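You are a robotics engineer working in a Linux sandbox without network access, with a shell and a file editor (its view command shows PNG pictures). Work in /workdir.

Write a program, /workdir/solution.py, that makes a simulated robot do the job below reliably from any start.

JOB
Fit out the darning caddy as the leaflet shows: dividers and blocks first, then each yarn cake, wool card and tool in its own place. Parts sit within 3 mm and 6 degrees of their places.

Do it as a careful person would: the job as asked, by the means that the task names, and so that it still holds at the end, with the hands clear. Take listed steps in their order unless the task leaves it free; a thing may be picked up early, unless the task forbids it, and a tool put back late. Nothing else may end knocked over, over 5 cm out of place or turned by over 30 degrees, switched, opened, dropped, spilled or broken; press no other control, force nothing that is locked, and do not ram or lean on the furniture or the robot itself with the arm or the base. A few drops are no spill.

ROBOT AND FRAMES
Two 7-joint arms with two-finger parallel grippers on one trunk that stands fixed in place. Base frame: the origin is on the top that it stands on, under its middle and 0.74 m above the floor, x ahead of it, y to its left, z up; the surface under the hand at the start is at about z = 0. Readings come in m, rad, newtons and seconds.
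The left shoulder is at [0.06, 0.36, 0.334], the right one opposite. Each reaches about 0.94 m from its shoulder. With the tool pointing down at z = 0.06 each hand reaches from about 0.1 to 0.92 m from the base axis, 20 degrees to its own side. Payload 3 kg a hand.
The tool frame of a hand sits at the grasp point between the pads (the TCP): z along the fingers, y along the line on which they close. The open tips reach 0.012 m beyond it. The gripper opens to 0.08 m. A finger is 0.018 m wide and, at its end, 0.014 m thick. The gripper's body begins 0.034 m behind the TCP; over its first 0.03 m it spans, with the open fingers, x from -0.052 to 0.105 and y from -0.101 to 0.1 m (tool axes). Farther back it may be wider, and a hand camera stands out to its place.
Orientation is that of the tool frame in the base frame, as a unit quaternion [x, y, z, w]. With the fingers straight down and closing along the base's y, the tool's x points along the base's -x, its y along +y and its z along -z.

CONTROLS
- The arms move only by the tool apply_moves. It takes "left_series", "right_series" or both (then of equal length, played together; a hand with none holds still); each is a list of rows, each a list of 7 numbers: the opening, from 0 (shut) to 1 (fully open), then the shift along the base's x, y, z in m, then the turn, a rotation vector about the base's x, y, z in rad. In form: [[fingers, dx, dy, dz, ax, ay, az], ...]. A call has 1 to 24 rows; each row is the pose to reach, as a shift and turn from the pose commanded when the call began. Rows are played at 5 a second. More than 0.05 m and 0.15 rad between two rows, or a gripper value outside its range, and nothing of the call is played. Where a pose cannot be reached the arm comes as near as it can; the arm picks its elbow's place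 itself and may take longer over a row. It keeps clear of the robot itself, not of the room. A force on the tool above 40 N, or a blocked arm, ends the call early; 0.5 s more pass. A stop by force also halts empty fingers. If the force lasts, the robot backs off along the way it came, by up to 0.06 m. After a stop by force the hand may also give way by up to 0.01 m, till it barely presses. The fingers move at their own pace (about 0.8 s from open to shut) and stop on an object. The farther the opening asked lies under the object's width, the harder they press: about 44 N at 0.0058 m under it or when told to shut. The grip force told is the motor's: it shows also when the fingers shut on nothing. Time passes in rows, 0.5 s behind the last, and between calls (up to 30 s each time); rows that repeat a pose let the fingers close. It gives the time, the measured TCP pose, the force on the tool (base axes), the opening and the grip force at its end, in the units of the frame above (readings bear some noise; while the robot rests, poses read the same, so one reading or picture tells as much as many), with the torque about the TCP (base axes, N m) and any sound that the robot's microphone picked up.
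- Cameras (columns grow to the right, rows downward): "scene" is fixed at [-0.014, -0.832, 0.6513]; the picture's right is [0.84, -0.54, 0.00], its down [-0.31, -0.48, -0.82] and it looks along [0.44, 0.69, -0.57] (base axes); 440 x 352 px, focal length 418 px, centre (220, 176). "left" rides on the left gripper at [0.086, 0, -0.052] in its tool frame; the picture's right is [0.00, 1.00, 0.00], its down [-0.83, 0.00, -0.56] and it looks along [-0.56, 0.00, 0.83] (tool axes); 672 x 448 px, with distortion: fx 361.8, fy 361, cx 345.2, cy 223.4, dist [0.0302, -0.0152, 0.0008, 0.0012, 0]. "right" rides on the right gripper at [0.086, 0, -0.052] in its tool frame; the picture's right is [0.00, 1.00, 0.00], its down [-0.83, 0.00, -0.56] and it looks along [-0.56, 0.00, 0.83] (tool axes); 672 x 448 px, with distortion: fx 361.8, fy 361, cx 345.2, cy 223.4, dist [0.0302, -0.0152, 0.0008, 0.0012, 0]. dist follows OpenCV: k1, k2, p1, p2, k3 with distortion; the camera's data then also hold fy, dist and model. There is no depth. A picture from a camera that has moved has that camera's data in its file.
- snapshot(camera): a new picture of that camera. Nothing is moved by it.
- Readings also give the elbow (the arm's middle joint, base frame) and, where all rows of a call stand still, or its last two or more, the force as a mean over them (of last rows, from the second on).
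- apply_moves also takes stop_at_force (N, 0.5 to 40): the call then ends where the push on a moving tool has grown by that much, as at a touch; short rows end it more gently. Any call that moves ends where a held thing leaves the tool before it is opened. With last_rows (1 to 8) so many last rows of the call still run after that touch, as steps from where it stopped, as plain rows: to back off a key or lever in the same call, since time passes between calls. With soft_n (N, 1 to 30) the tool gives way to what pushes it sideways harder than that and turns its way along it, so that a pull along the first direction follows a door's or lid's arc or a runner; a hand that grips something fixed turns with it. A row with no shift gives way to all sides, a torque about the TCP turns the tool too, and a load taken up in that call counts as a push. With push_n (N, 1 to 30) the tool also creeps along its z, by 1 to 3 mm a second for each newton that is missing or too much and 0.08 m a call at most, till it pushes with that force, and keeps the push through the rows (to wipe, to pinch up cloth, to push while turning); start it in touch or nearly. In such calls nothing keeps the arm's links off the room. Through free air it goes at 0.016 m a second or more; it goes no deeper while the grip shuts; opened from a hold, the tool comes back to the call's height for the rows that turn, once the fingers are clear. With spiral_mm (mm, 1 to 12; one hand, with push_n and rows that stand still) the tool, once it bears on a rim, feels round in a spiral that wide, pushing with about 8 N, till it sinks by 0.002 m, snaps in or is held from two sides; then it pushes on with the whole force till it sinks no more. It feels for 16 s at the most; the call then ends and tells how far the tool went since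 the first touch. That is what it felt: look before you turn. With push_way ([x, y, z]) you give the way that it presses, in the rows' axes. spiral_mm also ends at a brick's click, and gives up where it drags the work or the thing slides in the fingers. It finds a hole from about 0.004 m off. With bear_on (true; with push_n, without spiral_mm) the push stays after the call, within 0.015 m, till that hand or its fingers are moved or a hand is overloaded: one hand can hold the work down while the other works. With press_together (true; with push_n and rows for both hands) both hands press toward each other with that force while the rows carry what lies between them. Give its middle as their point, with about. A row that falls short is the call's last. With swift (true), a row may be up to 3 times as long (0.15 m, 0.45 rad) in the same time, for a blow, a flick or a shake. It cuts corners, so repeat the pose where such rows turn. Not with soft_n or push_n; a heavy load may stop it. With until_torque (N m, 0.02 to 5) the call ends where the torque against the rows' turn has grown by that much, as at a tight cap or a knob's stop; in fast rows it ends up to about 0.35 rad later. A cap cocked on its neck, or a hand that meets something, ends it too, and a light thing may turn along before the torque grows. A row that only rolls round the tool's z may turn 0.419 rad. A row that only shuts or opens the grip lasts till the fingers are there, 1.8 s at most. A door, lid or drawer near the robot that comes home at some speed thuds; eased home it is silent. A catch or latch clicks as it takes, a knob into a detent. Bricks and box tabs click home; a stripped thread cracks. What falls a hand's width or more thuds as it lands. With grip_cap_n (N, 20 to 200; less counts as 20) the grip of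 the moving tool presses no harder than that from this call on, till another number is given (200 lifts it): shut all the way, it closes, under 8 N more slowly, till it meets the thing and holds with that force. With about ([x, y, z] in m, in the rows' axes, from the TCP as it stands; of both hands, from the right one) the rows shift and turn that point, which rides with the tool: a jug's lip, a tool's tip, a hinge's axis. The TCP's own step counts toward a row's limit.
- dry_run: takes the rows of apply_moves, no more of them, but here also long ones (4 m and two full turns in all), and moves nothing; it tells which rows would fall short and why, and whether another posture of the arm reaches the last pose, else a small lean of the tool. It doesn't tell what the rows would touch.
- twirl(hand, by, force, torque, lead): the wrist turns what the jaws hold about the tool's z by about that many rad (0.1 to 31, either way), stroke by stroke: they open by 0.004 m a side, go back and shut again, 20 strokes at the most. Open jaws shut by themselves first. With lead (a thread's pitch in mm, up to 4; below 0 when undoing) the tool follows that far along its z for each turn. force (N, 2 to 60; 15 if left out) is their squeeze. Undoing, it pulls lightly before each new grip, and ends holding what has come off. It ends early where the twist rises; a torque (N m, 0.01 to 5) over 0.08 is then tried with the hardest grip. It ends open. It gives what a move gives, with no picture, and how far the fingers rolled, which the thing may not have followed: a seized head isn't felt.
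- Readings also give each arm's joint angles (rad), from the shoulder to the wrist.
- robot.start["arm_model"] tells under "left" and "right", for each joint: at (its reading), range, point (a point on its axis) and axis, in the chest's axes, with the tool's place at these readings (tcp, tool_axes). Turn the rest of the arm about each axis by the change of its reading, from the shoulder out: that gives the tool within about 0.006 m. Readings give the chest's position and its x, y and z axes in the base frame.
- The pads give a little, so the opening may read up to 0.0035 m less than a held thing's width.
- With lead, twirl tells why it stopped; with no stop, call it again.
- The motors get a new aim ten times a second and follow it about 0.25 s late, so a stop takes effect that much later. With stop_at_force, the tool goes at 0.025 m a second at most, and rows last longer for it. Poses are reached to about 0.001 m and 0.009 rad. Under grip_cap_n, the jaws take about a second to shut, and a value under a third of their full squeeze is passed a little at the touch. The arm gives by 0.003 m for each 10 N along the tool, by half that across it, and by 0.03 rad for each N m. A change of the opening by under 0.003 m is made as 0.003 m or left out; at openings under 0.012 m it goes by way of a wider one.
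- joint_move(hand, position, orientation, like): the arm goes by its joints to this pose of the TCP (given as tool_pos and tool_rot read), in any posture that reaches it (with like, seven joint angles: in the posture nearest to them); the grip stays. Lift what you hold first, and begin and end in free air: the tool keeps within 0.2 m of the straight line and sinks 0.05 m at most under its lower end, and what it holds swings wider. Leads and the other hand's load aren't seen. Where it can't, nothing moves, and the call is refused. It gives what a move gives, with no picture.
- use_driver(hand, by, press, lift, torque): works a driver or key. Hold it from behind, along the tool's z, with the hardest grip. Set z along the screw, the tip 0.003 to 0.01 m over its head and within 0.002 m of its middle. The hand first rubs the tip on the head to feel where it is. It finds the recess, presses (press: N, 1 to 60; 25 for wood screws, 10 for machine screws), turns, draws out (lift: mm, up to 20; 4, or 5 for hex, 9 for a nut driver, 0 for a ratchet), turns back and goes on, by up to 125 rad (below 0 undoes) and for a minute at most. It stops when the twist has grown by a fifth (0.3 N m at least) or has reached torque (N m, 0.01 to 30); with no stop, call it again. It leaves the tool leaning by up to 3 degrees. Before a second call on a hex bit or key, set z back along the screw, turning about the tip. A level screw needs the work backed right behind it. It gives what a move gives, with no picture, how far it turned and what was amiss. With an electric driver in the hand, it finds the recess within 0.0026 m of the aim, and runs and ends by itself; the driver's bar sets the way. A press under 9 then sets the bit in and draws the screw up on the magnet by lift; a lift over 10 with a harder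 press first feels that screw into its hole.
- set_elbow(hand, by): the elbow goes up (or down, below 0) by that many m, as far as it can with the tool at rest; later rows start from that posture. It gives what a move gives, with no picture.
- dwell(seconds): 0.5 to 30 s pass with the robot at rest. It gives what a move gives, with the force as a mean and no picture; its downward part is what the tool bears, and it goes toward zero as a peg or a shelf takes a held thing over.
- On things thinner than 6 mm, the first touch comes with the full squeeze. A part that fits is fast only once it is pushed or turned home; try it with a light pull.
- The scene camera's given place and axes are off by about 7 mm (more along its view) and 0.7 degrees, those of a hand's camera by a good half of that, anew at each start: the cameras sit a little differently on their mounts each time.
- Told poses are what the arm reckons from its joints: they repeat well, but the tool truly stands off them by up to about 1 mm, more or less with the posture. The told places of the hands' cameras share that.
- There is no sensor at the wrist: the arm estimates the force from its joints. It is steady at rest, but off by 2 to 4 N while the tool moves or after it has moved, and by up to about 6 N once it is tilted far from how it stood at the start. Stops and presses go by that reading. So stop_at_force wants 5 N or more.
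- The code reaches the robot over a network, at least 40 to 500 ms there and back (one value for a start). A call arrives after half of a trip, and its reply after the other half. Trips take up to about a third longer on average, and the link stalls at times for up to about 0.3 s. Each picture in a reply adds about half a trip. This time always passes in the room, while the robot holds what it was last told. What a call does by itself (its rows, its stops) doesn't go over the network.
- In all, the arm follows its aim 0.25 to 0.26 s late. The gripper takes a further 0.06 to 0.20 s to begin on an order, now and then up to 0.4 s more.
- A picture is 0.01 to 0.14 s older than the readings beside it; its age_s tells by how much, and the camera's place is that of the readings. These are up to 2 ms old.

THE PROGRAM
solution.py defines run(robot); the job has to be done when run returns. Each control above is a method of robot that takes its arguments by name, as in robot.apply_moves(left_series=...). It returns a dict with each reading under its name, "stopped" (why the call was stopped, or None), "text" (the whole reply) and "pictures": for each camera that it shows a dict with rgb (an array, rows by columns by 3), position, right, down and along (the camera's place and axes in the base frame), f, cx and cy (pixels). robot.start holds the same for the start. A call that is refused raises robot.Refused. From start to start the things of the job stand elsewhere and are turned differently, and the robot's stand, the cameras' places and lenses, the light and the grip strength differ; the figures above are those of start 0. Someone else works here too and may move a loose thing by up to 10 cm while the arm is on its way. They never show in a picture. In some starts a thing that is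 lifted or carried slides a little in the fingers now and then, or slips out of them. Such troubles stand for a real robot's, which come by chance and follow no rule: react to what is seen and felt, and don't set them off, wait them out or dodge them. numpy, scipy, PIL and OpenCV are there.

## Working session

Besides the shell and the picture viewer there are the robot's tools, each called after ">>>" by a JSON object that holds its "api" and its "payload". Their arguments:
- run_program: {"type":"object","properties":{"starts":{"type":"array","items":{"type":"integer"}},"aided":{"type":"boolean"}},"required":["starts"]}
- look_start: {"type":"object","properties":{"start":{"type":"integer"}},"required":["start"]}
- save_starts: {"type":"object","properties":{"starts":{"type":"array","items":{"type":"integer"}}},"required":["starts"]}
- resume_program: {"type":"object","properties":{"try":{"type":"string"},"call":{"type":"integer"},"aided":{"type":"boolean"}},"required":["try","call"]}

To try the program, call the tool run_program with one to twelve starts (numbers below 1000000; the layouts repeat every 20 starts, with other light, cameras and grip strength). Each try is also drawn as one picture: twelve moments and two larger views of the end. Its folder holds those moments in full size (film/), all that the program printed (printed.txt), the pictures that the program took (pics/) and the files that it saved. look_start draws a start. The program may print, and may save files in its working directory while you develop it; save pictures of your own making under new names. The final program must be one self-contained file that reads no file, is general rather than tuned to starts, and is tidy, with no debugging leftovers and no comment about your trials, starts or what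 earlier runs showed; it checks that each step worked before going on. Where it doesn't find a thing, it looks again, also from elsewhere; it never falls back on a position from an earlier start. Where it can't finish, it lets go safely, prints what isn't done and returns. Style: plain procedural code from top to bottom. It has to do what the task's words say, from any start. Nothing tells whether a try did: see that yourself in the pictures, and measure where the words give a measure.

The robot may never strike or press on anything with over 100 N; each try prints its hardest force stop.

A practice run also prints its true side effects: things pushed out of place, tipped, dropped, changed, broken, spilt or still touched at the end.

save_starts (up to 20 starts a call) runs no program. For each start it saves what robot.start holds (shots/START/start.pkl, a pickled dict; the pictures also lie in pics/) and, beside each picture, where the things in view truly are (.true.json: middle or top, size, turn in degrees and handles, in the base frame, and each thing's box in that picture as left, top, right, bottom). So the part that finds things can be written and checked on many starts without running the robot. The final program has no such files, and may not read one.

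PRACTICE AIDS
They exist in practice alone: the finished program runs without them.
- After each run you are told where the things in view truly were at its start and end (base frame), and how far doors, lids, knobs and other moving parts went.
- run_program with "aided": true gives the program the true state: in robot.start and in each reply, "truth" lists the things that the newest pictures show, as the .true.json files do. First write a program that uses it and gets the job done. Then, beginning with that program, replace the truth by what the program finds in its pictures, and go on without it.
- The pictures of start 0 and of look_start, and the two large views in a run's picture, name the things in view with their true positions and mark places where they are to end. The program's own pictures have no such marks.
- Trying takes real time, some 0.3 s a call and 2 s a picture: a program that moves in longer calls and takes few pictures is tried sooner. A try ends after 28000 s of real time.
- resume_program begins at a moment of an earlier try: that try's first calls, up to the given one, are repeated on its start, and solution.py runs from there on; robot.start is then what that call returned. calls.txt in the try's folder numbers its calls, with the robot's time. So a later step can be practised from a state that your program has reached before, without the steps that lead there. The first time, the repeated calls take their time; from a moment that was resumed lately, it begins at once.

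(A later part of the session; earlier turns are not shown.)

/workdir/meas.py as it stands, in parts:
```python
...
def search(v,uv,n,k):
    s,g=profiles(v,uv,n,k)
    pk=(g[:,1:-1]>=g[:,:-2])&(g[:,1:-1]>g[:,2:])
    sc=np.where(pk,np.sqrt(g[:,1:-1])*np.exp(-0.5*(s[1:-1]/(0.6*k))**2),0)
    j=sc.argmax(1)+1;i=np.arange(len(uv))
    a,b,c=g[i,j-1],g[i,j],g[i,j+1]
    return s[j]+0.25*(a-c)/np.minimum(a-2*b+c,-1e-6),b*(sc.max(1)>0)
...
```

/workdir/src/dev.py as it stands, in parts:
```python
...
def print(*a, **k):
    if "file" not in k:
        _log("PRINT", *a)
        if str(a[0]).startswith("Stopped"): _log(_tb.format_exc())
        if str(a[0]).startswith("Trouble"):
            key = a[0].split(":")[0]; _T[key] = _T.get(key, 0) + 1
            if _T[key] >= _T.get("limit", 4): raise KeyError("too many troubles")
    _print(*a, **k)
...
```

>>> {"api": "run_program", "payload": {"starts": [208,209,210,211,212,214,215,216]}}

```text
start 208: the program ran to its end; ended at 1693 s after 740 calls; force stops 0; side effects: none; picture: runs/049_start208/film.png
truly, at the start (base frame, m): long divider middle [0.378, 0.36, 0.039], turned -90.0 degrees; short divider middle [0.34, 0.36, 0.038], turned -90.0 degrees; short divider middle [0.302, 0.36, 0.038], turned -90.0 degrees; yarn cake middle [0.463, 0.403, 0.033], turned 159.0 degrees; yarn cake middle [0.557, 0.353, 0.033], turned 14.0 degrees; yarn cake middle [0.506, 0.273, 0.033], turned -155.0 degrees; slotted block middle [0.527, 0.136, 0.031], turned -8.0 degrees; drilled block middle [0.508, 0.027, 0.031], turned -143.0 degrees; small darning mushroom middle [0.453, -0.452, 0.017], turned -47.0 degrees; darning wool card middle [0.474, -0.251, 0.044], turned -90.0 degrees; darning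 wool card middle [0.474, -0.119, 0.044], turned -90.0 degrees; darning wool card middle [0.474, -0.185, 0.044], turned -90.0 degrees; short loom pick middle [0.345, -0.236, 0.058], turned -90.0 degrees; short crochet hook middle [0.345, -0.104, 0.058], turned -90.0 degrees; latch hook middle [0.345, -0.192, 0.058], turned -90.0 degrees; needle case middle [0.345, -0.148, 0.05], turned -90.0 degrees
truly, at the end (base frame, m): long divider middle [0.355, 0.07, 0.043], turned -90.0 degrees; short divider middle [0.355, 0.101, 0.042], turned 180.0 degrees; short divider middle [0.355, 0.041, 0.042], turned 0.0 degrees; yarn cake middle [0.386, 0.13, 0.041], turned 53.0 degrees; yarn cake middle [0.387, 0.07, 0.041], turned 44.0 degrees; yarn cake middle [0.387, 0.011, 0.041], turned -133.0 degrees; slotted block middle [0.323, 0.13, 0.039], turned -90.0 degrees; drilled block middle [0.324, 0.011, 0.039], turned -90.0 degrees; small darning mushroom middle [0.323, 0.07, 0.059], turned 85.0 degrees; darning wool card middle [0.305, 0.13, 0.072], turned -90.0 degrees; darning wool card middle [0.322, 0.131, 0.072], turned -90.0 degrees; darning wool card middle [0.34, 0.131, 0.072], turned -90.0 degrees; short loom pick middle [0.338, -0.001, 0.08], turned -90.0 degrees; short crochet hook middle [0.309, 0.025, 0.08], turned -90.0 degrees; latch hook middle [0.309, -0.001, 0.08], turned -89.0 degrees; needle case middle [0.338, 0.025, 0.072], turned -90.0 degrees
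All parts are in their places.

start 209: the program ran to its end; ended at 1700 s after 858 calls; force stops 0; side effects: none; picture: runs/049_start209/film.png
truly, at the start (base frame, m): long divider middle [0.378, 0.31, 0.039], turned -90.0 degrees; short divider middle [0.34, 0.31, 0.038], turned -90.0 degrees; short divider middle [0.302, 0.31, 0.038], turned -90.0 degrees; yarn cake middle [0.439, 0.281, 0.033], turned -146.0 degrees; yarn cake middle [0.515, 0.378, 0.033], turned -132.0 degrees; yarn cake middle [0.465, 0.19, 0.033], turned -22.0 degrees; slotted block middle [0.473, 0.111, 0.031], turned 167.0 degrees; drilled block middle [0.486, -0.015, 0.031], turned 10.0 degrees; small darning mushroom middle [0.363, -0.374, 0.051], turned 144.0 degrees; darning wool card middle [0.473, -0.301, 0.044], turned -90.0 degrees; darning wool card middle [0.473, -0.169, 0.044], turned -90.0 degrees; darning wool card middle [0.473, -0.235, 0.044], turned -90.0 degrees; short loom pick middle [0.345, -0.286, 0.058], turned -90.0 degrees; short crochet hook middle [0.345, -0.154, 0.058], turned -90.0 degrees; latch hook middle [0.345, -0.242, 0.058], turned -90.0 degrees; needle case middle [0.345, -0.198, 0.05], turned -90.0 degrees
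truly, at the end (base frame, m): long divider middle [0.355, 0.02, 0.043], turned -90.0 degrees; short divider middle [0.355, 0.049, 0.042], turned -180.0 degrees; short divider middle [0.355, -0.01, 0.042], turned 0.0 degrees; yarn cake middle [0.386, 0.08, 0.041], turned 131.0 degrees; yarn cake middle [0.387, 0.019, 0.041], turned 109.0 degrees; yarn cake middle [0.387, -0.04, 0.041], turned 1.0 degrees; slotted block middle [0.322, 0.079, 0.039], turned -90.0 degrees; drilled block middle [0.324, -0.041, 0.039], turned -90.0 degrees; small darning mushroom middle [0.323, 0.02, 0.059], turned 84.0 degrees; darning wool card middle [0.302, 0.078, 0.072], turned -90.0 degrees; darning wool card middle [0.323, 0.079, 0.072], turned -90.0 degrees; darning wool card middle [0.34, 0.079, 0.072], turned -90.0 degrees; short loom pick middle [0.338, -0.054, 0.08], turned -90.0 degrees; short crochet hook middle [0.309, -0.028, 0.08], turned -90.0 degrees; latch hook middle [0.31, -0.053, 0.08], turned -90.0 degrees; needle case middle [0.338, -0.027, 0.072], turned -90.0 degrees
Trouble with the slotted block: the slotted block slipped out of the fingers.
Trouble with the mushroom: the mushroom is not where it was.
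Trouble with the mushroom: the mushroom slipped out of the fingers.
All parts are in their places.

start 210: the program ran to its end; ended at 1316 s after 689 calls; force stops 0; side effects: none; picture: runs/049_start210/film.png
truly, at the start (base frame, m): long divider middle [0.378, 0.36, 0.039], turned -90.0 degrees; short divider middle [0.34, 0.36, 0.038], turned -90.0 degrees; short divider middle [0.302, 0.36, 0.038], turned -90.0 degrees; yarn cake middle [0.447, 0.331, 0.033], turned 25.0 degrees; yarn cake middle [0.507, 0.475, 0.033], turned 94.0 degrees; yarn cake middle [0.476, 0.217, 0.033], turned 165.0 degrees; slotted block middle [0.494, 0.137, 0.031], turned -25.0 degrees; drilled block middle [0.512, 0.011, 0.031], turned 149.0 degrees; small darning mushroom middle [0.348, -0.369, 0.051], turned -14.0 degrees; darning wool card middle [0.473, -0.251, 0.044], turned -90.0 degrees; darning wool card middle [0.473, -0.119, 0.044], turned -90.0 degrees; darning wool card middle [0.473, -0.185, 0.044], turned -90.0 degrees; short loom pick middle [0.345, -0.236, 0.058], turned -90.0 degrees; short crochet hook middle [0.345, -0.104, 0.058], turned -90.0 degrees; latch hook middle [0.345, -0.192, 0.058], turned -90.0 degrees; needle case middle [0.345, -0.148, 0.05], turned -90.0 degrees
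truly, at the end (base frame, m): long divider middle [0.355, 0.07, 0.043], turned -90.0 degrees; short divider middle [0.355, 0.04, 0.042], turned 180.0 degrees; short divider middle [0.355, 0.1, 0.042], turned 180.0 degrees; yarn cake middle [0.387, 0.13, 0.041], turned -64.0 degrees; yarn cake middle [0.387, 0.069, 0.041], turned 71.0 degrees; yarn cake middle [0.387, 0.01, 0.041], turned -165.0 degrees; slotted block middle [0.323, 0.13, 0.039], turned -90.0 degrees; drilled block middle [0.324, 0.009, 0.039], turned -90.0 degrees; small darning mushroom middle [0.324, 0.07, 0.059], turned 143.0 degrees; darning wool card middle [0.306, 0.131, 0.072], turned -90.0 degrees; darning wool card middle [0.324, 0.13, 0.072], turned -90.0 degrees; darning wool card middle [0.343, 0.13, 0.072], turned -90.0 degrees; short loom pick middle [0.338, -0.003, 0.08], turned -90.0 degrees; short crochet hook middle [0.31, 0.022, 0.08], turned -90.0 degrees; latch hook middle [0.31, -0.003, 0.08], turned -90.0 degrees; needle case middle [0.338, 0.022, 0.072], turned -90.0 degrees
All parts are in their places.

start 211: the program ran to its end; ended at 1514 s after 786 calls; force stops 0; side effects: none; picture: runs/049_start211/film.png
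truly, at the start (base frame, m): long divider middle [0.378, 0.36, 0.039], turned -90.0 degrees; short divider middle [0.34, 0.36, 0.038], turned -90.0 degrees; short divider middle [0.302, 0.36, 0.038], turned -90.0 degrees; yarn cake middle [0.481, 0.489, 0.033], turned -55.0 degrees; yarn cake middle [0.561, 0.387, 0.033], turned 32.0 degrees; yarn cake middle [0.533, 0.232, 0.033], turned 31.0 degrees; slotted block middle [0.526, 0.146, 0.031], turned 35.0 degrees; drilled block middle [0.527, 0.037, 0.031], turned 74.0 degrees; small darning mushroom middle [0.46, -0.37, 0.051], turned 85.0 degrees; darning wool card middle [0.474, -0.251, 0.044], turned -90.0 degrees; darning wool card middle [0.474, -0.119, 0.044], turned -90.0 degrees; darning wool card middle [0.474, -0.185, 0.044], turned -90.0 degrees; short loom pick middle [0.345, -0.236, 0.058], turned -90.0 degrees; short crochet hook middle [0.345, -0.104, 0.058], turned -90.0 degrees; latch hook middle [0.345, -0.192, 0.058], turned -90.0 degrees; needle case middle [0.345, -0.148, 0.05], turned -90.0 degrees
truly, at the end (base frame, m): long divider middle [0.355, 0.07, 0.043], turned -90.0 degrees; short divider middle [0.355, 0.04, 0.042], turned 180.0 degrees; short divider middle [0.355, 0.1, 0.042], turned 180.0 degrees; yarn cake middle [0.387, 0.13, 0.041], turned -153.0 degrees; yarn cake middle [0.388, 0.07, 0.041], turned 62.0 degrees; yarn cake middle [0.387, 0.011, 0.041], turned 53.0 degrees; slotted block middle [0.323, 0.13, 0.039], turned 90.0 degrees; drilled block middle [0.323, 0.011, 0.039], turned -91.0 degrees; small darning mushroom middle [0.324, 0.07, 0.059], turned -142.0 degrees; darning wool card middle [0.302, 0.13, 0.072], turned -90.0 degrees; darning wool card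 middle [0.322, 0.129, 0.072], turned -90.0 degrees; darning wool card middle [0.342, 0.13, 0.072], turned -91.0 degrees; short loom pick middle [0.336, -0.002, 0.08], turned -90.0 degrees; short crochet hook middle [0.309, 0.024, 0.08], turned -80.0 degrees; latch hook middle [0.309, -0.002, 0.08], turned -90.0 degrees; needle case middle [0.337, 0.023, 0.072], turned -90.0 degrees
Trouble with the crochet hook: the crochet hook slipped out of the fingers.
All parts are in their places.

start 212: the program ran to its end; ended at 1416 s after 739 calls; force stops 0; side effects: none; picture: runs/049_start212/film.png
truly, at the start (base frame, m): long divider middle [0.378, 0.31, 0.039], turned -90.0 degrees; short divider middle [0.34, 0.31, 0.038], turned -90.0 degrees; short divider middle [0.302, 0.31, 0.038], turned -90.0 degrees; yarn cake middle [0.581, 0.337, 0.029], turned 58.0 degrees; yarn cake middle [0.497, 0.42, 0.033], turned -80.0 degrees; yarn cake middle [0.49, 0.146, 0.033], turned -12.0 degrees; slotted block middle [0.5, 0.07, 0.031], turned -90.0 degrees; drilled block middle [0.484, -0.034, 0.031], turned 28.0 degrees; small darning mushroom middle [0.444, -0.406, 0.051], turned -109.0 degrees; darning wool card middle [0.474, -0.301, 0.044], turned -90.0 degrees; darning wool card middle [0.474, -0.169, 0.044], turned -90.0 degrees; darning wool card middle [0.474, -0.235, 0.044], turned -90.0 degrees; short loom pick middle [0.345, -0.286, 0.058], turned -90.0 degrees; short crochet hook middle [0.345, -0.154, 0.058], turned -90.0 degrees; latch hook middle [0.345, -0.242, 0.058], turned -90.0 degrees; needle case middle [0.345, -0.198, 0.05], turned -90.0 degrees
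truly, at the end (base frame, m): long divider middle [0.355, 0.02, 0.043], turned -90.0 degrees; short divider middle [0.355, 0.05, 0.042], turned -180.0 degrees; short divider middle [0.355, -0.009, 0.042], turned -180.0 degrees; yarn cake middle [0.387, 0.08, 0.041], turned -38.0 degrees; yarn cake middle [0.387, 0.02, 0.041], turned 153.0 degrees; yarn cake middle [0.387, -0.039, 0.041], turned 18.0 degrees; slotted block middle [0.323, 0.081, 0.039], turned -90.0 degrees; drilled block middle [0.323, -0.039, 0.039], turned -90.0 degrees; small darning mushroom middle [0.324, 0.021, 0.059], turned 28.0 degrees; darning wool card middle [0.303, 0.081, 0.072], turned -90.0 degrees; darning wool card middle [0.324, 0.081, 0.072], turned -90.0 degrees; darning wool card middle [0.343, 0.081, 0.072], turned -91.0 degrees; short loom pick middle [0.338, -0.051, 0.08], turned -90.0 degrees; short crochet hook middle [0.31, -0.025, 0.08], turned -89.0 degrees; latch hook middle [0.309, -0.052, 0.08], turned -90.0 degrees; needle case middle [0.337, -0.025, 0.072], turned -90.0 degrees
All parts are in their places.

start 214: the program ran to its end; ended at 1524 s after 824 calls; force stops 0; side effects: none; picture: runs/049_start214/film.png
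truly, at the start (base frame, m): long divider middle [0.328, 0.31, 0.039], turned -90.0 degrees; short divider middle [0.29, 0.31, 0.038], turned -90.0 degrees; short divider middle [0.252, 0.31, 0.038], turned -90.0 degrees; yarn cake middle [0.56, 0.344, 0.024], turned -93.0 degrees; yarn cake middle [0.417, 0.415, 0.033], turned -54.0 degrees; yarn cake middle [0.445, 0.212, 0.033], turned 158.0 degrees; slotted block middle [0.467, 0.088, 0.031], turned 25.0 degrees; drilled block middle [0.436, -0.005, 0.031], turned 12.0 degrees; small darning mushroom middle [0.364, -0.454, 0.044], turned -50.0 degrees; darning wool card middle [0.423, -0.301, 0.044], turned -90.0 degrees; darning wool card middle [0.423, -0.169, 0.044], turned -90.0 degrees; darning wool card middle [0.423, -0.235, 0.044], turned -90.0 degrees; short loom pick middle [0.295, -0.286, 0.058], turned -90.0 degrees; short crochet hook middle [0.295, -0.154, 0.058], turned -90.0 degrees; latch hook middle [0.295, -0.242, 0.058], turned -90.0 degrees; needle case middle [0.295, -0.198, 0.05], turned -90.0 degrees
truly, at the end (base frame, m): long divider middle [0.305, 0.02, 0.043], turned -90.0 degrees; short divider middle [0.305, 0.05, 0.042], turned 180.0 degrees; short divider middle [0.306, -0.01, 0.042], turned 0.0 degrees; yarn cake middle [0.337, 0.079, 0.041], turned -176.0 degrees; yarn cake middle [0.337, 0.02, 0.041], turned 177.0 degrees; yarn cake middle [0.337, -0.04, 0.041], turned -172.0 degrees; slotted block middle [0.273, 0.08, 0.039], turned 90.0 degrees; drilled block middle [0.273, -0.041, 0.039], turned -90.0 degrees; small darning mushroom middle [0.273, 0.02, 0.059], turned 97.0 degrees; darning wool card middle [0.253, 0.079, 0.072], turned -91.0 degrees; darning wool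 card middle [0.274, 0.08, 0.072], turned -90.0 degrees; darning wool card middle [0.292, 0.079, 0.072], turned -90.0 degrees; short loom pick middle [0.287, -0.053, 0.08], turned -90.0 degrees; short crochet hook middle [0.26, -0.028, 0.08], turned -89.0 degrees; latch hook middle [0.259, -0.054, 0.08], turned -90.0 degrees; needle case middle [0.287, -0.028, 0.072], turned -90.0 degrees
All parts are in their places.

start 215: the program ran to its end; ended at 1324 s after 727 calls; force stops 0; side effects: none; picture: runs/049_start215/film.png
truly, at the start (base frame, m): long divider middle [0.378, 0.26, 0.039], turned -90.0 degrees; short divider middle [0.34, 0.26, 0.038], turned -90.0 degrees; short divider middle [0.302, 0.26, 0.038], turned -90.0 degrees; yarn cake middle [0.545, 0.353, 0.033], turned -23.0 degrees; yarn cake middle [0.479, 0.235, 0.033], turned -23.0 degrees; yarn cake middle [0.446, 0.123, 0.033], turned -161.0 degrees; slotted block middle [0.506, -0.004, 0.031], turned 81.0 degrees; drilled block middle [0.5, -0.08, 0.031], turned -90.0 degrees; small darning mushroom middle [0.48, -0.434, 0.051], turned -154.0 degrees; darning wool card middle [0.474, -0.351, 0.044], turned -90.0 degrees; darning wool card middle [0.474, -0.219, 0.044], turned -90.0 degrees; darning wool card middle [0.474, -0.285, 0.044], turned -90.0 degrees; short loom pick middle [0.345, -0.336, 0.058], turned -90.0 degrees; short crochet hook middle [0.345, -0.204, 0.058], turned -90.0 degrees; latch hook middle [0.345, -0.292, 0.058], turned -90.0 degrees; needle case middle [0.345, -0.248, 0.05], turned -90.0 degrees
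truly, at the end (base frame, m): long divider middle [0.355, -0.03, 0.043], turned -90.0 degrees; short divider middle [0.355, -0.06, 0.042], turned -180.0 degrees; short divider middle [0.356, 0.0, 0.042], turned 180.0 degrees; yarn cake middle [0.386, 0.03, 0.041], turned -113.0 degrees; yarn cake middle [0.387, -0.03, 0.041], turned -135.0 degrees; yarn cake middle [0.388, -0.09, 0.041], turned -116.0 degrees; slotted block middle [0.323, 0.031, 0.039], turned 90.0 degrees; drilled block middle [0.323, -0.09, 0.039], turned -91.0 degrees; small darning mushroom middle [0.323, -0.03, 0.059], turned -14.0 degrees; darning wool card middle [0.304, 0.03, 0.072], turned -90.0 degrees; darning wool card middle [0.324, 0.031, 0.072], turned -90.0 degrees; darning wool card middle [0.343, 0.03, 0.072], turned -90.0 degrees; short loom pick middle [0.337, -0.103, 0.08], turned -90.0 degrees; short crochet hook middle [0.309, -0.077, 0.08], turned -90.0 degrees; latch hook middle [0.309, -0.102, 0.08], turned -90.0 degrees; needle case middle [0.337, -0.077, 0.072], turned -90.0 degrees
All parts are in their places.

start 216: the program ran to its end; ended at 1517 s after 700 calls; force stops 0; side effects: none; picture: runs/049_start216/film.png
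truly, at the start (base frame, m): long divider middle [0.378, 0.31, 0.039], turned -90.0 degrees; short divider middle [0.34, 0.31, 0.038], turned -90.0 degrees; short divider middle [0.302, 0.31, 0.038], turned -90.0 degrees; yarn cake middle [0.559, 0.323, 0.033], turned 80.0 degrees; yarn cake middle [0.506, 0.41, 0.033], turned -132.0 degrees; yarn cake middle [0.421, 0.166, 0.033], turned 116.0 degrees; slotted block middle [0.502, 0.228, 0.031], turned 170.0 degrees; drilled block middle [0.508, -0.082, 0.031], turned 25.0 degrees; small darning mushroom middle [0.384, -0.426, 0.051], turned 1.0 degrees; darning wool card middle [0.473, -0.301, 0.044], turned -90.0 degrees; darning wool card middle [0.473, -0.169, 0.044], turned -90.0 degrees; darning wool card middle [0.473, -0.235, 0.044], turned -90.0 degrees; short loom pick middle [0.345, -0.286, 0.058], turned -90.0 degrees; short crochet hook middle [0.345, -0.154, 0.058], turned -90.0 degrees; latch hook middle [0.345, -0.242, 0.058], turned -90.0 degrees; needle case middle [0.345, -0.198, 0.05], turned -90.0 degrees
truly, at the end (base frame, m): long divider middle [0.355, 0.02, 0.043], turned -90.0 degrees; short divider middle [0.355, 0.05, 0.042], turned 180.0 degrees; short divider middle [0.355, -0.01, 0.042], turned 0.0 degrees; yarn cake middle [0.386, 0.079, 0.041], turned -17.0 degrees; yarn cake middle [0.386, 0.02, 0.041], turned 101.0 degrees; yarn cake middle [0.387, -0.041, 0.041], turned 146.0 degrees; slotted block middle [0.323, 0.08, 0.039], turned 90.0 degrees; drilled block middle [0.323, -0.04, 0.039], turned -90.0 degrees; small darning mushroom middle [0.323, 0.021, 0.059], turned -179.0 degrees; darning wool card middle [0.303, 0.08, 0.072], turned -90.0 degrees; darning wool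 card middle [0.323, 0.08, 0.072], turned -90.0 degrees; darning wool card middle [0.344, 0.08, 0.072], turned -90.0 degrees; short loom pick middle [0.338, -0.053, 0.08], turned -90.0 degrees; short crochet hook middle [0.309, -0.027, 0.08], turned -90.0 degrees; latch hook middle [0.31, -0.053, 0.08], turned -90.0 degrees; needle case middle [0.337, -0.027, 0.072], turned -90.0 degrees
All parts are in their places.
```

```bash
cd /workdir && python3 tr.py 049_start20{8,9} 049_start21{0,1,2,4,5,6} | cut -c1-330 | grep -v "^ *[0-9]* [0-9]*s END" | head -70; sed -n '/PART slotted block/,/DONE slotted/p' runs/049_start209/trace.txt | cut -c1-220;  sed -n '/PART blue card/,/DONE blue/p' runs/049_start209/trace.txt | cut -c1-220; for r in runs/049_*; do echo -n "$r: "; awk '/PART (green|pink|blue) card/{n=$4} /PART (latch|mush)/{n=""} n!="" && /PLAN/{printf " | %s",n} n!="" && /meas/{printf " %s",substr($5,3)}' $r/trace.txt; echo; done
```

```text
== 049_start208
375 mushroom | R c2.0 p55 tilt100.8 REGRASP <mushroom True [401.2 -319.8 9.1 yaw -60.4 tilt 0.0] 0.63> 411 986s NOTE confirm mushroom True [401.0, -320.0, 51.0] tilt 0  R c1.0 p10 <caddy True [356.1 69.5 9.0 yaw -0.0 tilt 0.0] 0.70> 56/2.1 25/0.4 18/0.7 1/0.5
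529 green card | R c4.4 d12 <caddy True [356.2 69.4 9.0 yaw -0.0 tilt 0.0] 0.67> 44/0.5 24/0.3 17/0.6 -5/3.6
567 latch hook | 567 1311s NOTE both [[0.9, 0.3, -0.5], [1.0, 0.3, 0.1]] R c0.8 46/1.1 29/0.7 29/0.4 24/0.1 1/0.4
612 crochet hook | R c0.4 47/1.1 29/0.8 29/0.6 30/1.0 29/0.8 24/1.1 1/0.4
702 needle case | R c1.2 46/1.9 29/0.1 23/0.1 -0/0.8 735 1676s NOTE both [[1.1, -0.3, -0.7], [1.1, -0.0, -0.1]] 
   !740 All parts are in their places.
== 049_start209
183 slotted block | L c1.6 
   [194 stopped in row 6 (left hand): the held thing left the tool; the commanded pose is now the measured one]
   
   !195 the slotted block slipped out of the fingers.
   <slotted block True [472.6 110.7 9.0 yaw -102.6 tilt 0.0] 0.92> <slotted block True [472.2 110.9 9.1 yaw -102.9 tilt 0.1] 0.94> 239 458s NOTE confirm slotted block True [472.0, 111.0, 31.0] tilt 0  239 458s NOTE again slotted block True [472.0, 111.0, 31.0] tilt 0  L c2.0 72/0.3 53/0.7 53/0.3 47/0.2 0/1.1
323 teal cake | L c0.9 <caddy True [354.4 20.0 8.9 yaw -0.0 tilt 0.1] 0.75> 55/1.2 25/0.4 19/0.3 0/0.5
435 mushroom | R c1.4 p20 STILL?0.00 
   !443 the mushroom is not where it was.
   <mushroom True [284.6 -369.9 9.0 yaw 0.9 tilt 0.0] 0.75> <mushroom True [284.7 -369.7 8.9 yaw 1.6 tilt 0.0] 0.71> 482 976s NOTE confirm mushroom True [285.0, -370.0, 51.0] tilt 0  482 976s NOTE again mushroom True [285.0, -370.0, 51.0] tilt 0  L c2.4 p10 
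   [494 stopped in row 7 (left hand): the held thing left the tool; the commanded pose is now the measured one]
   
   !494 the mushroom slipped out of the fingers.
   <mushroom True [284.9 -370.3 9.0 yaw 0.3 tilt 0.1] 0.76> <mushroom True [285.0 -370.2 8.9 yaw 0.9 tilt 0.0] 0.71> 535 1094s NOTE confirm mushroom True [285.0, -370.0, 51.0] tilt 0  535 1094s NOTE again mushroom True [285.0, -370.0, 51.0] tilt 0  L c2.4 p10 55/0.9 26/1.4 24/0.3 18/0.2 1/0.5
659 green card | R c4.2 d12 <caddy True [356.7 20.2 9.1 yaw -0.1 tilt 0.1] 0.63> 43/0.4 24/0.9 23/0.3 17/0.4 -4/3.2
821 needle case | R c1.5 46/0.1 29/0.5 23/0.2 -1/0.5 854 1686s NOTE both [[0.7, -0.1, -0.3], [0.8, -0.2, 0.1]] 
   !858 All parts are in their places.
== 049_start210
   find basket True [367.7 684.1 0.1 yaw 0.2 tilt 0.0] 0.34 v 0 6
419 blue card | R c0.6 <caddy True [356.6 81.6 9.4 yaw 0.1 tilt 0.0] 0.46> 44/1.5 23/0.4 17/0.8 -2/1.2
489 green card | R c4.4 d12 <caddy True [356.5 71.5 9.3 yaw 0.1 tilt 0.0] 0.67> 43/1.2 23/0.5 18/0.5 0/0.9
569 crochet hook | R c0.4 48/2.7 31/1.0 28/1.2 29/0.9 29/0.6 23/0.9 1/1.5
645 needle case | R c1.2 47/0.4 29/0.8 29/0.3 23/0.7 -0/0.3 685 1300s NOTE both [[0.6, 0.4, -0.1], [0.4, -0.0, 0.6]] 
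   !689 All parts are in their places.
== 049_start211
487 green card | R c4.4 d12 <caddy True [356.0 69.7 9.3 yaw 0.1 tilt 0.0] 0.56> 39/0.7 23/0.3 18/0.4 0/1.2
525 latch hook | 525 1002s NOTE both [[0.6, 0.2, -0.2], [0.9, 0.3, 0.2]] R c0.8 47/1.2 29/0.3 23/0.4 2/0.3
566 crochet hook | R c0.4 47/0.6 30/1.2 29/1.5 29/1.0 29/1.1 23/1.1 W 18/1.2 W 19/1.6 45/0.6 30/1.6 29/1.4 
   !630 the crochet hook slipped out of the fingers.
   <crochet hook False  > <crochet hook True [309.3 23.7 35.7 yaw -0.1 tilt 1.5] 0.43> <crochet hook True [309.2 23.9 36.6 yaw -0.4 tilt 1.3] 0.45> 690 1307s NOTE confirm crochet hook True [308.0, 24.0, 82.0] tilt 1  690 1307s NOTE again crochet hook True [308.0, 24.0, 82.0] tilt 1 
690 loom pick | L c1.4 <caddy True [380.1 43.6 8.8 yaw -90.0 tilt 0.1] 0.47> 49/0.4 29/0.7 29/1.1 29/0.4 23/0.5 0/0.3
734 needle case | 734 1389s NOTE both [[0.8, 0.1, 0.1], [1.2, 0.7, -0.5]] L c1.3 <caddy True [354.6 69.7 9.0 yaw 0.1 tilt 0.0] 0.54> 47/1.3 28/0.9 29/0.3 24/0.8 -1/0.1 781 1498s NOTE both [[0.5, -0.2, 0.3], [1.2, 0.4, -0.8]] 
   !786 All parts are in their places.
== 049_start212
110 left short divider | L c2.4 p20 48/0.2 34/0.7 33/0.9 33/0.9 33/0.4 27/0.4 -0/0.1
154 right short divider | R c2.0 53/1.6 33/1.1 34/1.1 32/0.8 33/0.7 26/0.5 0/0.2
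286 teal cake | 286 522s NOTE both [[0.6, 0.3, 0.0], [1.2, 0.1, -0.3]] L c0.9 56/0.7 26/0.4 19/0.5 0/0.2
364 yellow cake | L c1.9 tilt17.8 44/0.7 25/0.8 25/0.3 19/0.6 0/0.4
406 mushroom | R c0.3 <caddy True [273.9 21.8 8.6 yaw -0.0 tilt 0.1] 0.37> 55/3.2 25/1.0 23/0.4 17/0.5 1/0.9
488 pink card | R c4.2 d12 <caddy True [355.3 32.0 9.3 yaw 0.1 tilt 0.1] 0.49> 44/0.8 23/0.7 24/0.7 23/0.9 23/0.6 17/0.6 0/1.7
538 green card | R c4.2 d12 <caddy False  > 43/1.8 24/0.5 17/0.3 -3/1.4
614 crochet hook | R c0.5 p10 <caddy True [355.0 21.9 9.0 yaw 0.0 tilt 0.0] 0.73> 47/0.2 30/1.0 29/0.6 29/0.6 29/0.4 23/0.7 1/0.6
702 needle case | R c1.6 47/1.5 29/0.2 23/0.3 -1/0.5 735 1402s NOTE both [[0.9, -0.2, -0.4], [0.8, -0.1, 0.1]] 
   !739 All parts are in their places.
== 049_start214
121 left short divider | R c2.6 52/2.3 33/0.7 33/0.8 33/0.9 33/0.5 27/0.7 -0/0.2
171 right short divider | R c2.0 52/2.7 32/0.8 33/0.9 33/0.7 33/0.8 27/0.7 -0/0.6
383 yellow cake | L c2.7 p75 tilt90.8 REGRASP <yellow cake True [468.9 346.4 9.1 yaw -89.8 tilt 0.1] 0.90> 418 785s NOTE confirm yellow cake True [469.0, 346.0, 33.0] tilt 0  418 785s NOTE both [[1.4, -0.5, -1.4], [-0.3, -0.5, -0.5]] L c0.8 44/0.9 25/0.2 19/0.3 1/0.4
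458 mushroom | R c0.6 tilt23.3 53/1.7 24/1.0 24/0.6 17/0.7 1/0.9
501 blue card | R c0.6 44/0.9 23/0.7 23/0.9 23/0.6 22/0.5 18/0.5 -0/3.3
590 green card | R c4.2 d12 <caddy False  > 44/0.6 24/0.4 17/0.3 0/2.1
628 latch hook | 628 1135s NOTE both [[0.9, 0.3, -0.3], [1.1, 0.1, -0.0]] L c1.3 46/0.3 30/1.1 29/0.5 29/0.2 23/0.4 2/0.3
679 crochet hook | 679 1229s NOTE both [[0.7, 0.1, 0.4], [0.7, 0.1, -0.1]] R c1.1 p20 47/0.3 28/0.5 29/0.5 29/0.8 29/0.2 23/0.4 1/0.3
731 loom pick | 731 1327s NOTE both [[0.8, 0.1, -0.1], [0.5, 0.0, 0.5]] L c2.0 48/1.1 29/0.5 28/0.4 23/0.8 1/0.7
777 needle case | L c1.7 <caddy True [304.4 -33.3 9.4 yaw -0.1 tilt 0.1] 0.29> 47/1.5 28/0.5 29/0.3 23/0.2 -1/0.5 820 1509s NOTE both [[0.3, -0.1, 0.7], [0.7, 0.1, -0.2]] 
   !824 All parts are in their places.
== 049_start215
209 drilled block | R c0.8 71/0.6 52/1.4 52/0.7 53/0.8 52/0.7 46/0.9 0/0.6
497 green card | R c4.0 d12 <caddy True [354.9 -27.8 9.1 yaw 0.1 tilt 0.1] 0.68> 44/0.1 23/1.0 23/0.4 18/0.5 0/0.8
539 latch hook | R c1.5 p20 46/0.7 29/0.9 29/0.8 29/0.8 29/0.4 24/0.4 1/0.3
589 crochet hook | R c1.0 p10 47/1.1 30/1.1 29/0.7 29/1.0 30/1.1 23/1.2 0/0.5
681 needle case | 681 1212s NOTE both [[1.6, -0.2, -1.0], [0.7, -0.0, -0.0]] L c1.9 <caddy False  > 47/0.4 29/0.3 23/0.6 -1/0.6 723 1309s NOTE both [[1.1, 0.1, -0.1], [1.3, 0.3, -1.0]] 
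   !727 All parts are in their places.
[183 339s] PART slotted block
[187 348s] PLAN slotted block [473.8 111.3 9.1 yaw -102.7 tilt 0.1] left cost 1.6 open 80.0 rel 72.0 drop 0 final True grip [0.0, 0.0, 44.0] pitch 0 take [483.0, -31.0, 53.0, 63.0, -0.0, -0.0] leave [386.0, -47.0, 61.0, 
[190 354s]   still slotted block True [472.7 111.5 9.5 yaw -102.9 tilt 0.2] v53 s=0.89
[193 360s]   shut 57.8 [-0.2, -1.7, 2.3]
[194 362s]   reply apply_moves stopped in row 6 (left hand): the held thing left the tool; the commanded pose is now the measured one
[195 364s] PRINT Trouble with the slotted block: the slotted block slipped out of the fingers.
[224 417s]   find slotted block True [472.6 110.7 9.0 yaw -102.6 tilt 0.0] 0.92 v 54 8
[239 458s]   find slotted block True [472.2 110.9 9.1 yaw -102.9 tilt 0.1] 0.94 v 62 3
[239 458s] NOTE confirm slotted block True [472.0, 111.0, 31.0] tilt 0 
[239 458s] NOTE again slotted block True [472.0, 111.0, 31.0] tilt 0 
[241 458s] PLAN slotted block [472.2 110.9 9.1 yaw -102.9 tilt 0.1] left cost 2.0 open 80.0 rel 72.0 drop 0 final True grip [0.0, 0.0, 44.0] pitch 0 take [482.0, -31.0, 53.0, -117.0, -0.0, 0.0] leave [384.0, -47.0, 61.0,
[244 492s]   still slotted block True [472.3 110.0 9.3 yaw -102.9 tilt 0.1] v65 s=0.91
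[247 498s]   shut 57.8 [-0.7, -2.0, 2.9]
[248 500s]   took op 57.8
[248 500s]   rim 50
[248 500s]   rim 55
[252 508s]   caddy check 0.82
[258 520s]   watcher [359.0, -57.0, 216.0] [14.0, -0.0, -25.0]
[260 520s]   grasp v68 s=0.86 moved [-0.1, 0.4, -0.4] [-0.1, 0.0, -0.0]
[260 520s]   meas v68 s=0.86 dx=-0.28 dy=[-0.27, -0.03] z=[71.9, 71.6] tilt=0.3 F=[0.5, -0.1, 1.5] lag=[-0.0, -0.3, 0.2] op=57.8 cad=[354.9, 19.9, 8.7],-0.02 gr=[0.1, -0.4, 44.5]
[265 526s]   meas v70 s=0.87 dx=0.66 dy=[0.45, 0.12] z=[53.1, 53.3] tilt=0.3 F=[0.9, -0.5, 0.7] lag=[0.2, 0.5, 0.4] op=57.8 cad=[355.0, 19.8, 8.8],-0.00 gr=[-0.2, -0.3, 44.4]
[269 531s]   meas v72 s=0.86 dx=0.02 dy=[-0.26, -0.22] z=[53.0, 53.0] tilt=0.1 F=[1.2, -1.6, 0.0] lag=[0.3, 0.3, 0.4] op=57.8 cad=[355.0, 20.0, 8.7],-0.04 gr=[-0.2, -0.5, 44.6]
[273 536s]   meas v74 s=0.85 dx=-0.03 dy=[-0.17, -0.09] z=[46.9, 46.8] tilt=0.1 F=[0.9, -1.7, 1.1] lag=[0.5, 0.3, -0.0] op=57.8 cad=[354.8, 19.5, 8.8],-0.04 gr=[0.2, -0.1, 44.2]
[275 544s]   reply apply_moves stopped in row 2 (left hand): the force on the tool changed by as much as was asked; the commanded pose now lies on the row's line, as far along as the tool got
[275 544s]   sunk True 0 0.4 F [1.0, -1.8, 1.5]
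[281 550s]   meas v76 s=0.87 dx=-0.66 dy=[-1.06, -0.99] z=[0.6, 0.2] tilt=0.3 F=[-0.3, -1.0, 0.2] lag=[0.1, 0.7, 0.0] op=71.7 cad=[354.7, 20.0, 8.8],-0.08
[281 550s] DONE slotted block cpu 176
[578 1176s] PART blue card
[583 1188s] PLAN blue card [475.2 -301.0 12.6 yaw -90.1 tilt 2.3] right cost 0.4 open 27.0 rel 17.0 drop 0 final True grip [0.0, 0.0, 64.0] pitch 0 take [419.0, 8.0, 77.0, 37.0, 0.0, 0.0] leave [502.0, 61.0, 105.0, -16.0
[586 1194s]   still blue card True [478.0 -300.7 12.2 yaw -91.0 tilt 5.2] v163 s=0.76
[589 1201s]   shut 2.0 [-0.6, 1.0, 2.1]
[590 1203s]   took op 2.0
[590 1203s]   rim 20
[590 1203s]   rim 25
[593 1210s]   caddy check 0.80
[599 1224s]   watcher [484.0, 31.0, 260.0] [-112.0, -0.0, -25.0]
[601 1224s]   grasp v166 s=0.58 moved [-0.2, 0.5, 0.9] [-0.4, 0.2, 0.3]
[601 1224s]   meas v166 s=0.56 dx=0.46 dy=[-0.64, -0.28] z=[42.8, 42.9] tilt=0.4 F=[0.3, 0.7, 2.0] lag=[-1.0, -0.3, 0.1] op=2.0 cad=[356.7, 20.2, 9.1],-0.07 gr=[-0.0, -0.9, 63.1]
[606 1231s]   meas v168 s=0.55 dx=0.44 dy=[0.61, 0.55] z=[23.0, 23.4] tilt=0.8 F=[1.3, 0.3, 2.3] lag=[-0.5, 0.3, 0.3] op=2.0 cad=[356.6, 20.1, 9.2],-0.08 gr=[0.0, -0.6, 63.2]
[610 1236s]   meas v170 s=0.56 dx=0.58 dy=[0.34, 0.32] z=[23.1, 23.3] tilt=0.3 F=[0.6, 0.2, 1.7] lag=[-0.2, -0.0, 0.6] op=2.0 cad=[356.6, 20.0, 9.1],-0.11 gr=[-0.1, -0.5, 63.4]
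[614 1241s]   meas v172 s=0.50 dx=0.25 dy=[0.25, 0.2] z=[16.9, 17.2] tilt=0.3 F=[0.5, 0.9, 1.8] lag=[-0.1, 0.4, 0.6] op=2.0 cad=[356.8, 20.3, 9.2],-0.09 gr=[0.1, -0.7, 63.3]
[615 1245s]   sunk True 0 -0.3 F [0.1, 1.2, 1.7]
[621 1252s]   meas v174 s=0.74 dx=1.03 dy=[1.38, 2.98] z=[-1.4, 0.4] tilt=4.7 F=[0.3, 1.0, 0.4] lag=[-0.6, 0.2, 0.2] op=17.3 cad=[356.8, 20.2, 9.0],-0.08
[621 1252s] DONE blue card cpu 333
runs/049_start208:  | blue 0.68 0.67 0.59 0.70 | pink 0.62 0.58 0.59 0.58 0.45 0.50 | green 0.68 0.63 0.55 0.53
runs/049_start209:  | blue 0.56 0.55 0.56 0.50 0.74 | pink 0.59 0.53 0.46 0.76 | green 0.63 0.61 0.58 0.51 0.51
runs/049_start210:  | blue 0.65 0.66 0.58 0.62 | pink 0.61 0.54 0.48 0.73 | green 0.62 0.54 0.44 0.59
runs/049_start211:  | blue 0.59 0.61 0.61 0.56 0.72 | pink 0.59 0.51 0.45 0.71 | green 0.59 0.53 0.48 0.65
runs/049_start212:  | blue 0.61 0.64 0.63 0.57 0.71 | pink 0.60 0.55 0.59 0.58 0.58 0.44 0.68 | green 0.65 0.60 0.50 0.63
runs/049_start214:  | blue 0.68 0.66 0.68 0.68 0.69 0.63 0.76 | pink 0.65 0.62 0.61 0.54 0.56 | green 0.70 0.66 0.56 0.71
runs/049_start215:  | blue 0.59 0.64 0.51 0.72 | pink 0.62 0.57 0.45 0.60 | green 0.64 0.60 0.59 0.48 0.68
runs/049_start216:  | blue 0.59 0.58 0.57 0.57 0.50 0.78 | pink 0.60 0.54 0.53 0.45 0.70 | green 0.63 0.58 0.49 0.59
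```

```bash
cd /workdir && sed -n '/PART crochet/,/DONE crochet/p' runs/049_start211/trace.txt | cut -c1-200 | head -40; python3 - <<'E'
import re,glob,numpy as np
for part in('slotted block','drilled block'):
    R=[]
    for f in sorted(glob.glob('runs/04[389]_*/trace.txt')):
        t=open(f).read();m=re.search(f'PART {part}(.*?)DONE {part}',t,re.S)
        if not m: continue
        ms=re.findall(r'dx=(\S+) dy=\[(\S+), (\S+)\].*lag=\[(\S+), (\S+), ',m.group(1))
        if len(ms)<2: continue
        a,b=[np.array(x,float) for x in ms[-2:]]
        side=re.findall(r'(left|right) cost',m.group(1))[-1]
        R.append([a[0],a[1:3].mean(),b[0],b[1:3].mean()]);print(f[5:17],side[0],np.round(R[-1],2),a[3:],b[3:])
    R=np.array(R);print(part,R.std(0).round(2),np.abs(R).max(0))
E
```

```text
[566 1084s] PART crochet hook
[568 1084s] PLAN crochet hook [345.6 -103.7 14.4 yaw -0.3 tilt 0.7] right cost 0.4 open 36.0 rel 26.0 drop 0 final True grip [0.0, 0.0, 57.0] pitch 0 take [384.0, 42.0, 71.0, 3.0, 0.0, 0.0] leave [458
[571 1103s]   still crochet hook True [346.6 -102.7 14.6 yaw 0.3 tilt 1.3] v165 s=0.56
[574 1109s]   shut 11.2 [1.0, -1.1, 0.7]
[575 1111s]   took op 8.3
[575 1111s]   rim 26
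[575 1111s]   rim 31
[578 1116s]   caddy check 0.78
[580 1119s]   watcher [441.0, 127.0, 257.0] [-59.0, -0.0, -25.0]
[582 1119s]   grasp v168 s=0.62 moved [0.0, -0.3, -1.1] [0.5, 0.6, -0.0]
[582 1119s]   meas v168 s=0.62 dx=-0.60 dy=[-0.39, -0.39] z=[46.6, 46.6] tilt=1.4 F=[1.0, -0.2, 1.2] lag=[-0.4, -0.7, 0.2] op=8.3 cad=[356.0, 69.5, 9.2],0.01 gr=[-0.8, 1.0, 58.4]
[587 1126s]   meas v170 s=0.42 dx=0.18 dy=[1.2, 1.2] z=[29.6, 29.7] tilt=1.1 F=[1.7, 0.7, 1.0] lag=[-0.2, -0.8, 0.5] op=8.3 cad=[355.8, 69.6, 9.1],0.01 gr=[-0.6, 0.9, 58.2]
[591 1132s]   meas v172 s=0.42 dx=0.19 dy=[1.47, 1.47] z=[28.9, 29.0] tilt=1.2 F=[1.4, 0.9, -0.9] lag=[0.1, -0.4, 0.5] op=8.3 cad=[355.9, 69.6, 9.3],0.00 gr=[-0.6, 0.9, 58.0]
[595 1137s]   meas v174 s=0.40 dx=0.14 dy=[1.02, 1.02] z=[29.3, 29.4] tilt=1.5 F=[1.2, 0.8, -0.2] lag=[0.1, -0.9, 0.4] op=8.3 cad=[355.8, 69.6, 9.2],0.03 gr=[-0.7, 0.8, 57.7]
[599 1142s]   meas v176 s=0.40 dx=-0.15 dy=[1.05, 1.05] z=[29.0, 29.1] tilt=0.9 F=[1.1, -0.5, 1.6] lag=[-0.4, -0.5, 0.3] op=8.3 cad=[355.7, 69.5, 9.2],0.03 gr=[-0.6, 1.1, 57.5]
[603 1148s]   meas v178 s=0.36 dx=-0.07 dy=[1.06, 1.06] z=[23.0, 23.1] tilt=1.1 F=[0.9, 1.4, 2.4] lag=[-0.5, -0.5, 0.5] op=8.3 cad=[355.8, 69.6, 9.3],0.01 gr=[-0.6, 1.1, 57.5]
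[604 1152s]   reply apply_moves stopped in row 6 (right hand): the force on the tool changed by as much as was asked; the commanded pose now lies on the row's line, as far along as the tool got
[605 1153s]   wiggle 1.0
[609 1160s]   meas v180 s=0.37 dx=0.14 dy=[1.21, 1.21] z=[18.4, 18.5] tilt=1.7 F=[0.7, 0.2, 5.3] lag=[0.0, -0.4, 2.2] op=7.9 cad=[355.7, 69.5, 9.3],0.03 gr=[-0.5, 1.5, 57.4]
[610 1163s]   reply apply_moves stopped in row 3 (right hand): the force on the tool changed by as much as was asked; the commanded pose now lies on the row's line, as far along as the tool got
[611 1164s]   wiggle 1.6
[615 1171s]   meas v182 s=0.41 dx=0.16 dy=[1.64, 1.63] z=[18.9, 19.0] tilt=1.8 F=[2.5, -0.1, 8.3] lag=[-0.2, -0.1, 2.4] op=7.6 cad=[355.7, 69.5, 9.3],0.05 gr=[-0.4, 1.5, 57.4]
[616 1174s]   reply apply_moves stopped in row 4 (right hand): the force on the tool changed by as much as was asked; the commanded pose now lies on the row's line, as far along as the tool got
[616 1174s]   sunk False 0 19.1 F [1.7, 0.6, 2.3]
[620 1179s]   grasp v184 s=0.64 moved [-0.1, -0.3, -2.0] [0.7, -0.2, -0.1]
[620 1179s]   meas v184 s=0.64 dx=-0.29 dy=[0.57, 0.56] z=[45.2, 45.4] tilt=2.6 F=[0.7, -0.6, -2.4] lag=[-0.6, -0.4, -0.7] op=7.6 cad=[355.6, 69.5, 9.2],0.02 gr=[0.0, 2.6, 59.5]
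[625 1186s]   meas v186 s=0.44 dx=0.22 dy=[1.56, 1.56] z=[29.5, 29.6] tilt=1.4 F=[1.6, 0.9, 1.8] lag=[-0.1, 0.3, -0.1] op=7.6 cad=[355.7, 69.7, 9.2],0.05 gr=[-0.0, 2.6, 59.5]
[629 1191s]   meas v188 s=0.42 dx=0.32 dy=[1.42, 1.42] z=[29.3, 29.4] tilt=1.1 F=[1.9, 0.2, 0.3] lag=[0.1, 0.6, -0.2] op=7.6 cad=[355.8, 69.4, 9.2],0.04 gr=[-0.2, 2.8, 59.0]
[630 1195s] PRINT Trouble with the crochet hook: the crochet hook slipped out of the fingers.
[661 1258s]   find crochet hook False   v 190 8
[661 1258s]   find crochet hook True [309.3 23.7 35.7 yaw -0.1 tilt 1.5] 0.43 v 190 8
[661 1258s]   find crochet hook True [309.2 23.9 36.6 yaw -0.4 tilt 1.3] 0.45 v 190 8
[662 1258s]   reply dry_run left hand would fall short: row 20, 21, 22, 23, 24 (row 20: the arm would meet the other arm; short by 0.026 m and 0.017 rad; no clear posture reaches the last pose from he
[663 1258s]   reply dry_run left hand would fall short: row 20, 21, 22, 23, 24 (row 20: the arm would meet the other arm; short by 0.023 m and 0.017 rad; no clear posture reaches the last pose from he
[664 1258s]   reply dry_run left hand would fall short: row 20, 21, 22, 23, 24 (row 20: the arm would meet the other arm; short by 0.032 m and 0.0 rad; another posture of the arm reaches the last pose
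[665 1258s]   reply dry_run left hand would fall short: row 22, 23, 24 (row 22: the arm would meet the other arm; short by 0.016 m and 0.017 rad; no clear posture reaches the last pose from here)
[666 1258s]   reply dry_run left hand would fall short: row 22, 23, 24 (row 22: the arm would meet the other arm; short by 0.01 m and 0.0 rad; no clear posture reaches the last pose from here; it does
[667 1258s]   reply dry_run left hand would fall short: row 22, 23, 24 (row 22: the arm would meet the other arm; short by 0.055 m and 0.07 rad; no clear posture reaches the last pose from here)
[668 1258s]   reply dry_run left hand would fall short: row 20, 21, 22, 23, 24 (row 20: the arm would meet the other arm; short by 0.011 m and 0.0 rad; another posture of the arm reaches the last pose
[669 1258s]   reply dry_run left hand would fall short: row 19, 20, 21, 22, 23, 24 (row 19: the arm would meet the other arm; short by 0.017 m and 0.017 rad; no clear posture reaches the last pose fro
043_start168 l [-0.26  0.47  0.22  0.31] [ 0.1 -0.1] [ 0.3 -0.3]
043_start169 l [-0.45  0.04 -0.28  0.01] [-0.3  0.2] [-0.5  0.3]
043_start170 l [ 0.2  -0.29 -0.19 -0.42] [ 0.5 -0.3] [ 0.1 -0.4]
043_start171 l [ 0.35  0.07 -0.8  -0.63] [0.1 0.2] [0.1 0.3]
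043_start172 l [-0.29 -0.43 -0.7   0.25] [-0.6  0.4] [-0.2 -0.2]
043_start173 l [ 0.26 -0.94  0.52 -0.6 ] [ 0.3 -0.5] [0.1 0.3]
043_start174 l [ 0.11  0.2  -0.05  0.45] [ 0.2 -0.1] [0.  0.1]
043_start175 l [ 0.01  0.22 -0.38 -0.2 ] [0.1 0.2] [-0.2  0.1]
048_start186 l [-0.05  0.4   0.11 -0.42] [-0.3  0. ] [ 0.1 -0.1]
048_start187 l [ 0.13  0.52 -0.47  0.12] [ 0.4 -0.3] [ 0.5 -1. ]
048_start188 l [-0.42  0.02 -0.76 -0.38] [0.4 0.3] [-0.   0.2]
048_start192 l [-0.25  0.32  0.25 -0.46] [-0.4  0.5] [-0.3  0.7]
048_start194 l [0.05 0.25 0.06 0.22] [0.2 0.6] [-0.3  0.8]
048_start197 r [ 0.49  0.4  -0.55  0.43] [-0.4  0.2] [-0.1  0.2]
048_start199 l [-0.01 -1.04 -0.16 -0.62] [-0.6 -0.5] [-0.5 -0.2]
048_start203 l [-0.43 -0.19 -0.05  0.03] [-0.1 -0. ] [0.8 0.2]
049_start208 l [-0.26  0.44  0.06  0.14] [-0.3  0.3] [-0.6  0.4]
049_start209 l [-0.03 -0.13 -0.66 -1.02] [0.5 0.3] [0.1 0.7]
049_start210 l [-0.06  0.44 -0.49 -0.01] [0.1 0.6] [-0.2  0.2]
049_start211 l [-0.11 -0.54  0.19 -0.22] [-0.2 -0.3] [ 0.  -0.2]
049_start212 l [ 0.17  0.3  -0.11  0.42] [-0.1 -0.2] [-0.3  0.4]
049_start214 l [-0.75 -0.38 -0.5  -0.4 ] [-0.3  0.6] [-0.2  0.5]
049_start215 l [0.06 0.92 0.23 0.4 ] [-0.6  0.5] [-0.2 -0.1]
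049_start216 l [ 0.59  0.11  0.27 -0.02] [0.1 0.4] [0.4 0.2]
slotted block [0.31 0.46 0.37 0.4 ] [0.75  1.035 0.8   1.025]
043_start168 l [-0.01  0.6   0.19 -0.2 ] [ 0.1 -0.2] [-0.8  0.4]
043_start169 r [ 0.57 -0.34 -0.82 -0.08] [ 0.7 -0.4] [ 0.1 -0.2]
043_start170 l [-0.5  -0.62  0.09 -0.21] [-0.2 -0.7] [-0.3  0.1]
043_start171 r [-0.01  0.48  0.26  0.45] [-0.2  0.4] [0.3 0.6]
043_start172 r [ 0.17 -0.11  0.1  -0.38] [-0.3 -0.6] [0.2 0. ]
043_start173 r [0.11 0.01 0.08 0.34] [-0.2  0.2] [-0.2 -0.1]
043_start174 r [0.37 0.2  0.36 0.39] [-0.8 -0.4] [-0.7 -0.1]
048_start186 r [-0.46 -0.48 -0.68 -0.44] [0.1 0.2] [-0.  -0.2]
048_start187 r [ 0.54  0.04 -0.21 -0.04] [ 0.5 -0.2] [-0.1 -0.2]
048_start188 l [-0.08 -0.36  0.03 -0.1 ] [ 0.1 -0.4] [-0.   0.2]
048_start192 r [ 0.43 -0.38  0.12 -0.61] [0.  0.8] [-0.5  0.2]
048_start194 r [0.32 0.52 0.17 0.12] [-0.3  0.3] [-0.5 -0.4]
048_start197 r [-0.57  0.5  -0.02  0.56] [-0.6  0.3] [-0.5 -0.1]
048_start199 r [-0.27 -0.03 -0.64 -0.44] [0.9 0.2] [0.4 0.2]
048_start203 l [-0.67  0.44 -0.76  0.26] [0.5 0.3] [ 0.3 -0.4]
049_start208 l [ 0.18 -0.36  0.21 -0.44] [ 0.2 -0. ] [-0.1  0.1]
049_start209 r [0.26 0.2  0.06 0.  ] [-0.1 -0.2] [-0.2 -0.7]
049_start210 l [ 0.29  0.24 -0.42 -0.4 ] [0.5 0.6] [0.4 0.1]
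049_start211 l [ 0.21  0.42 -0.03  0.37] [0.2 0.1] [ 0.4 -0.2]
049_start212 r [-0.61  0.    0.07  0.12] [-0.1 -0. ] [ 0.3 -0.3]
049_start214 r [-0.64 -0.5  -0.57 -0.18] [-0.5  0.1] [-0.3  0.2]
049_start215 r [-0.69 -0.84 -0.56  0.06] [-0.2 -0.3] [0.  0.1]
049_start216 r [-0.37 -0.36  0.22 -0.66] [-0.4 -0.1] [-0.4  0.3]
drilled block [0.41 0.41 0.36 0.35] [0.69  0.835 0.82  0.665]
```

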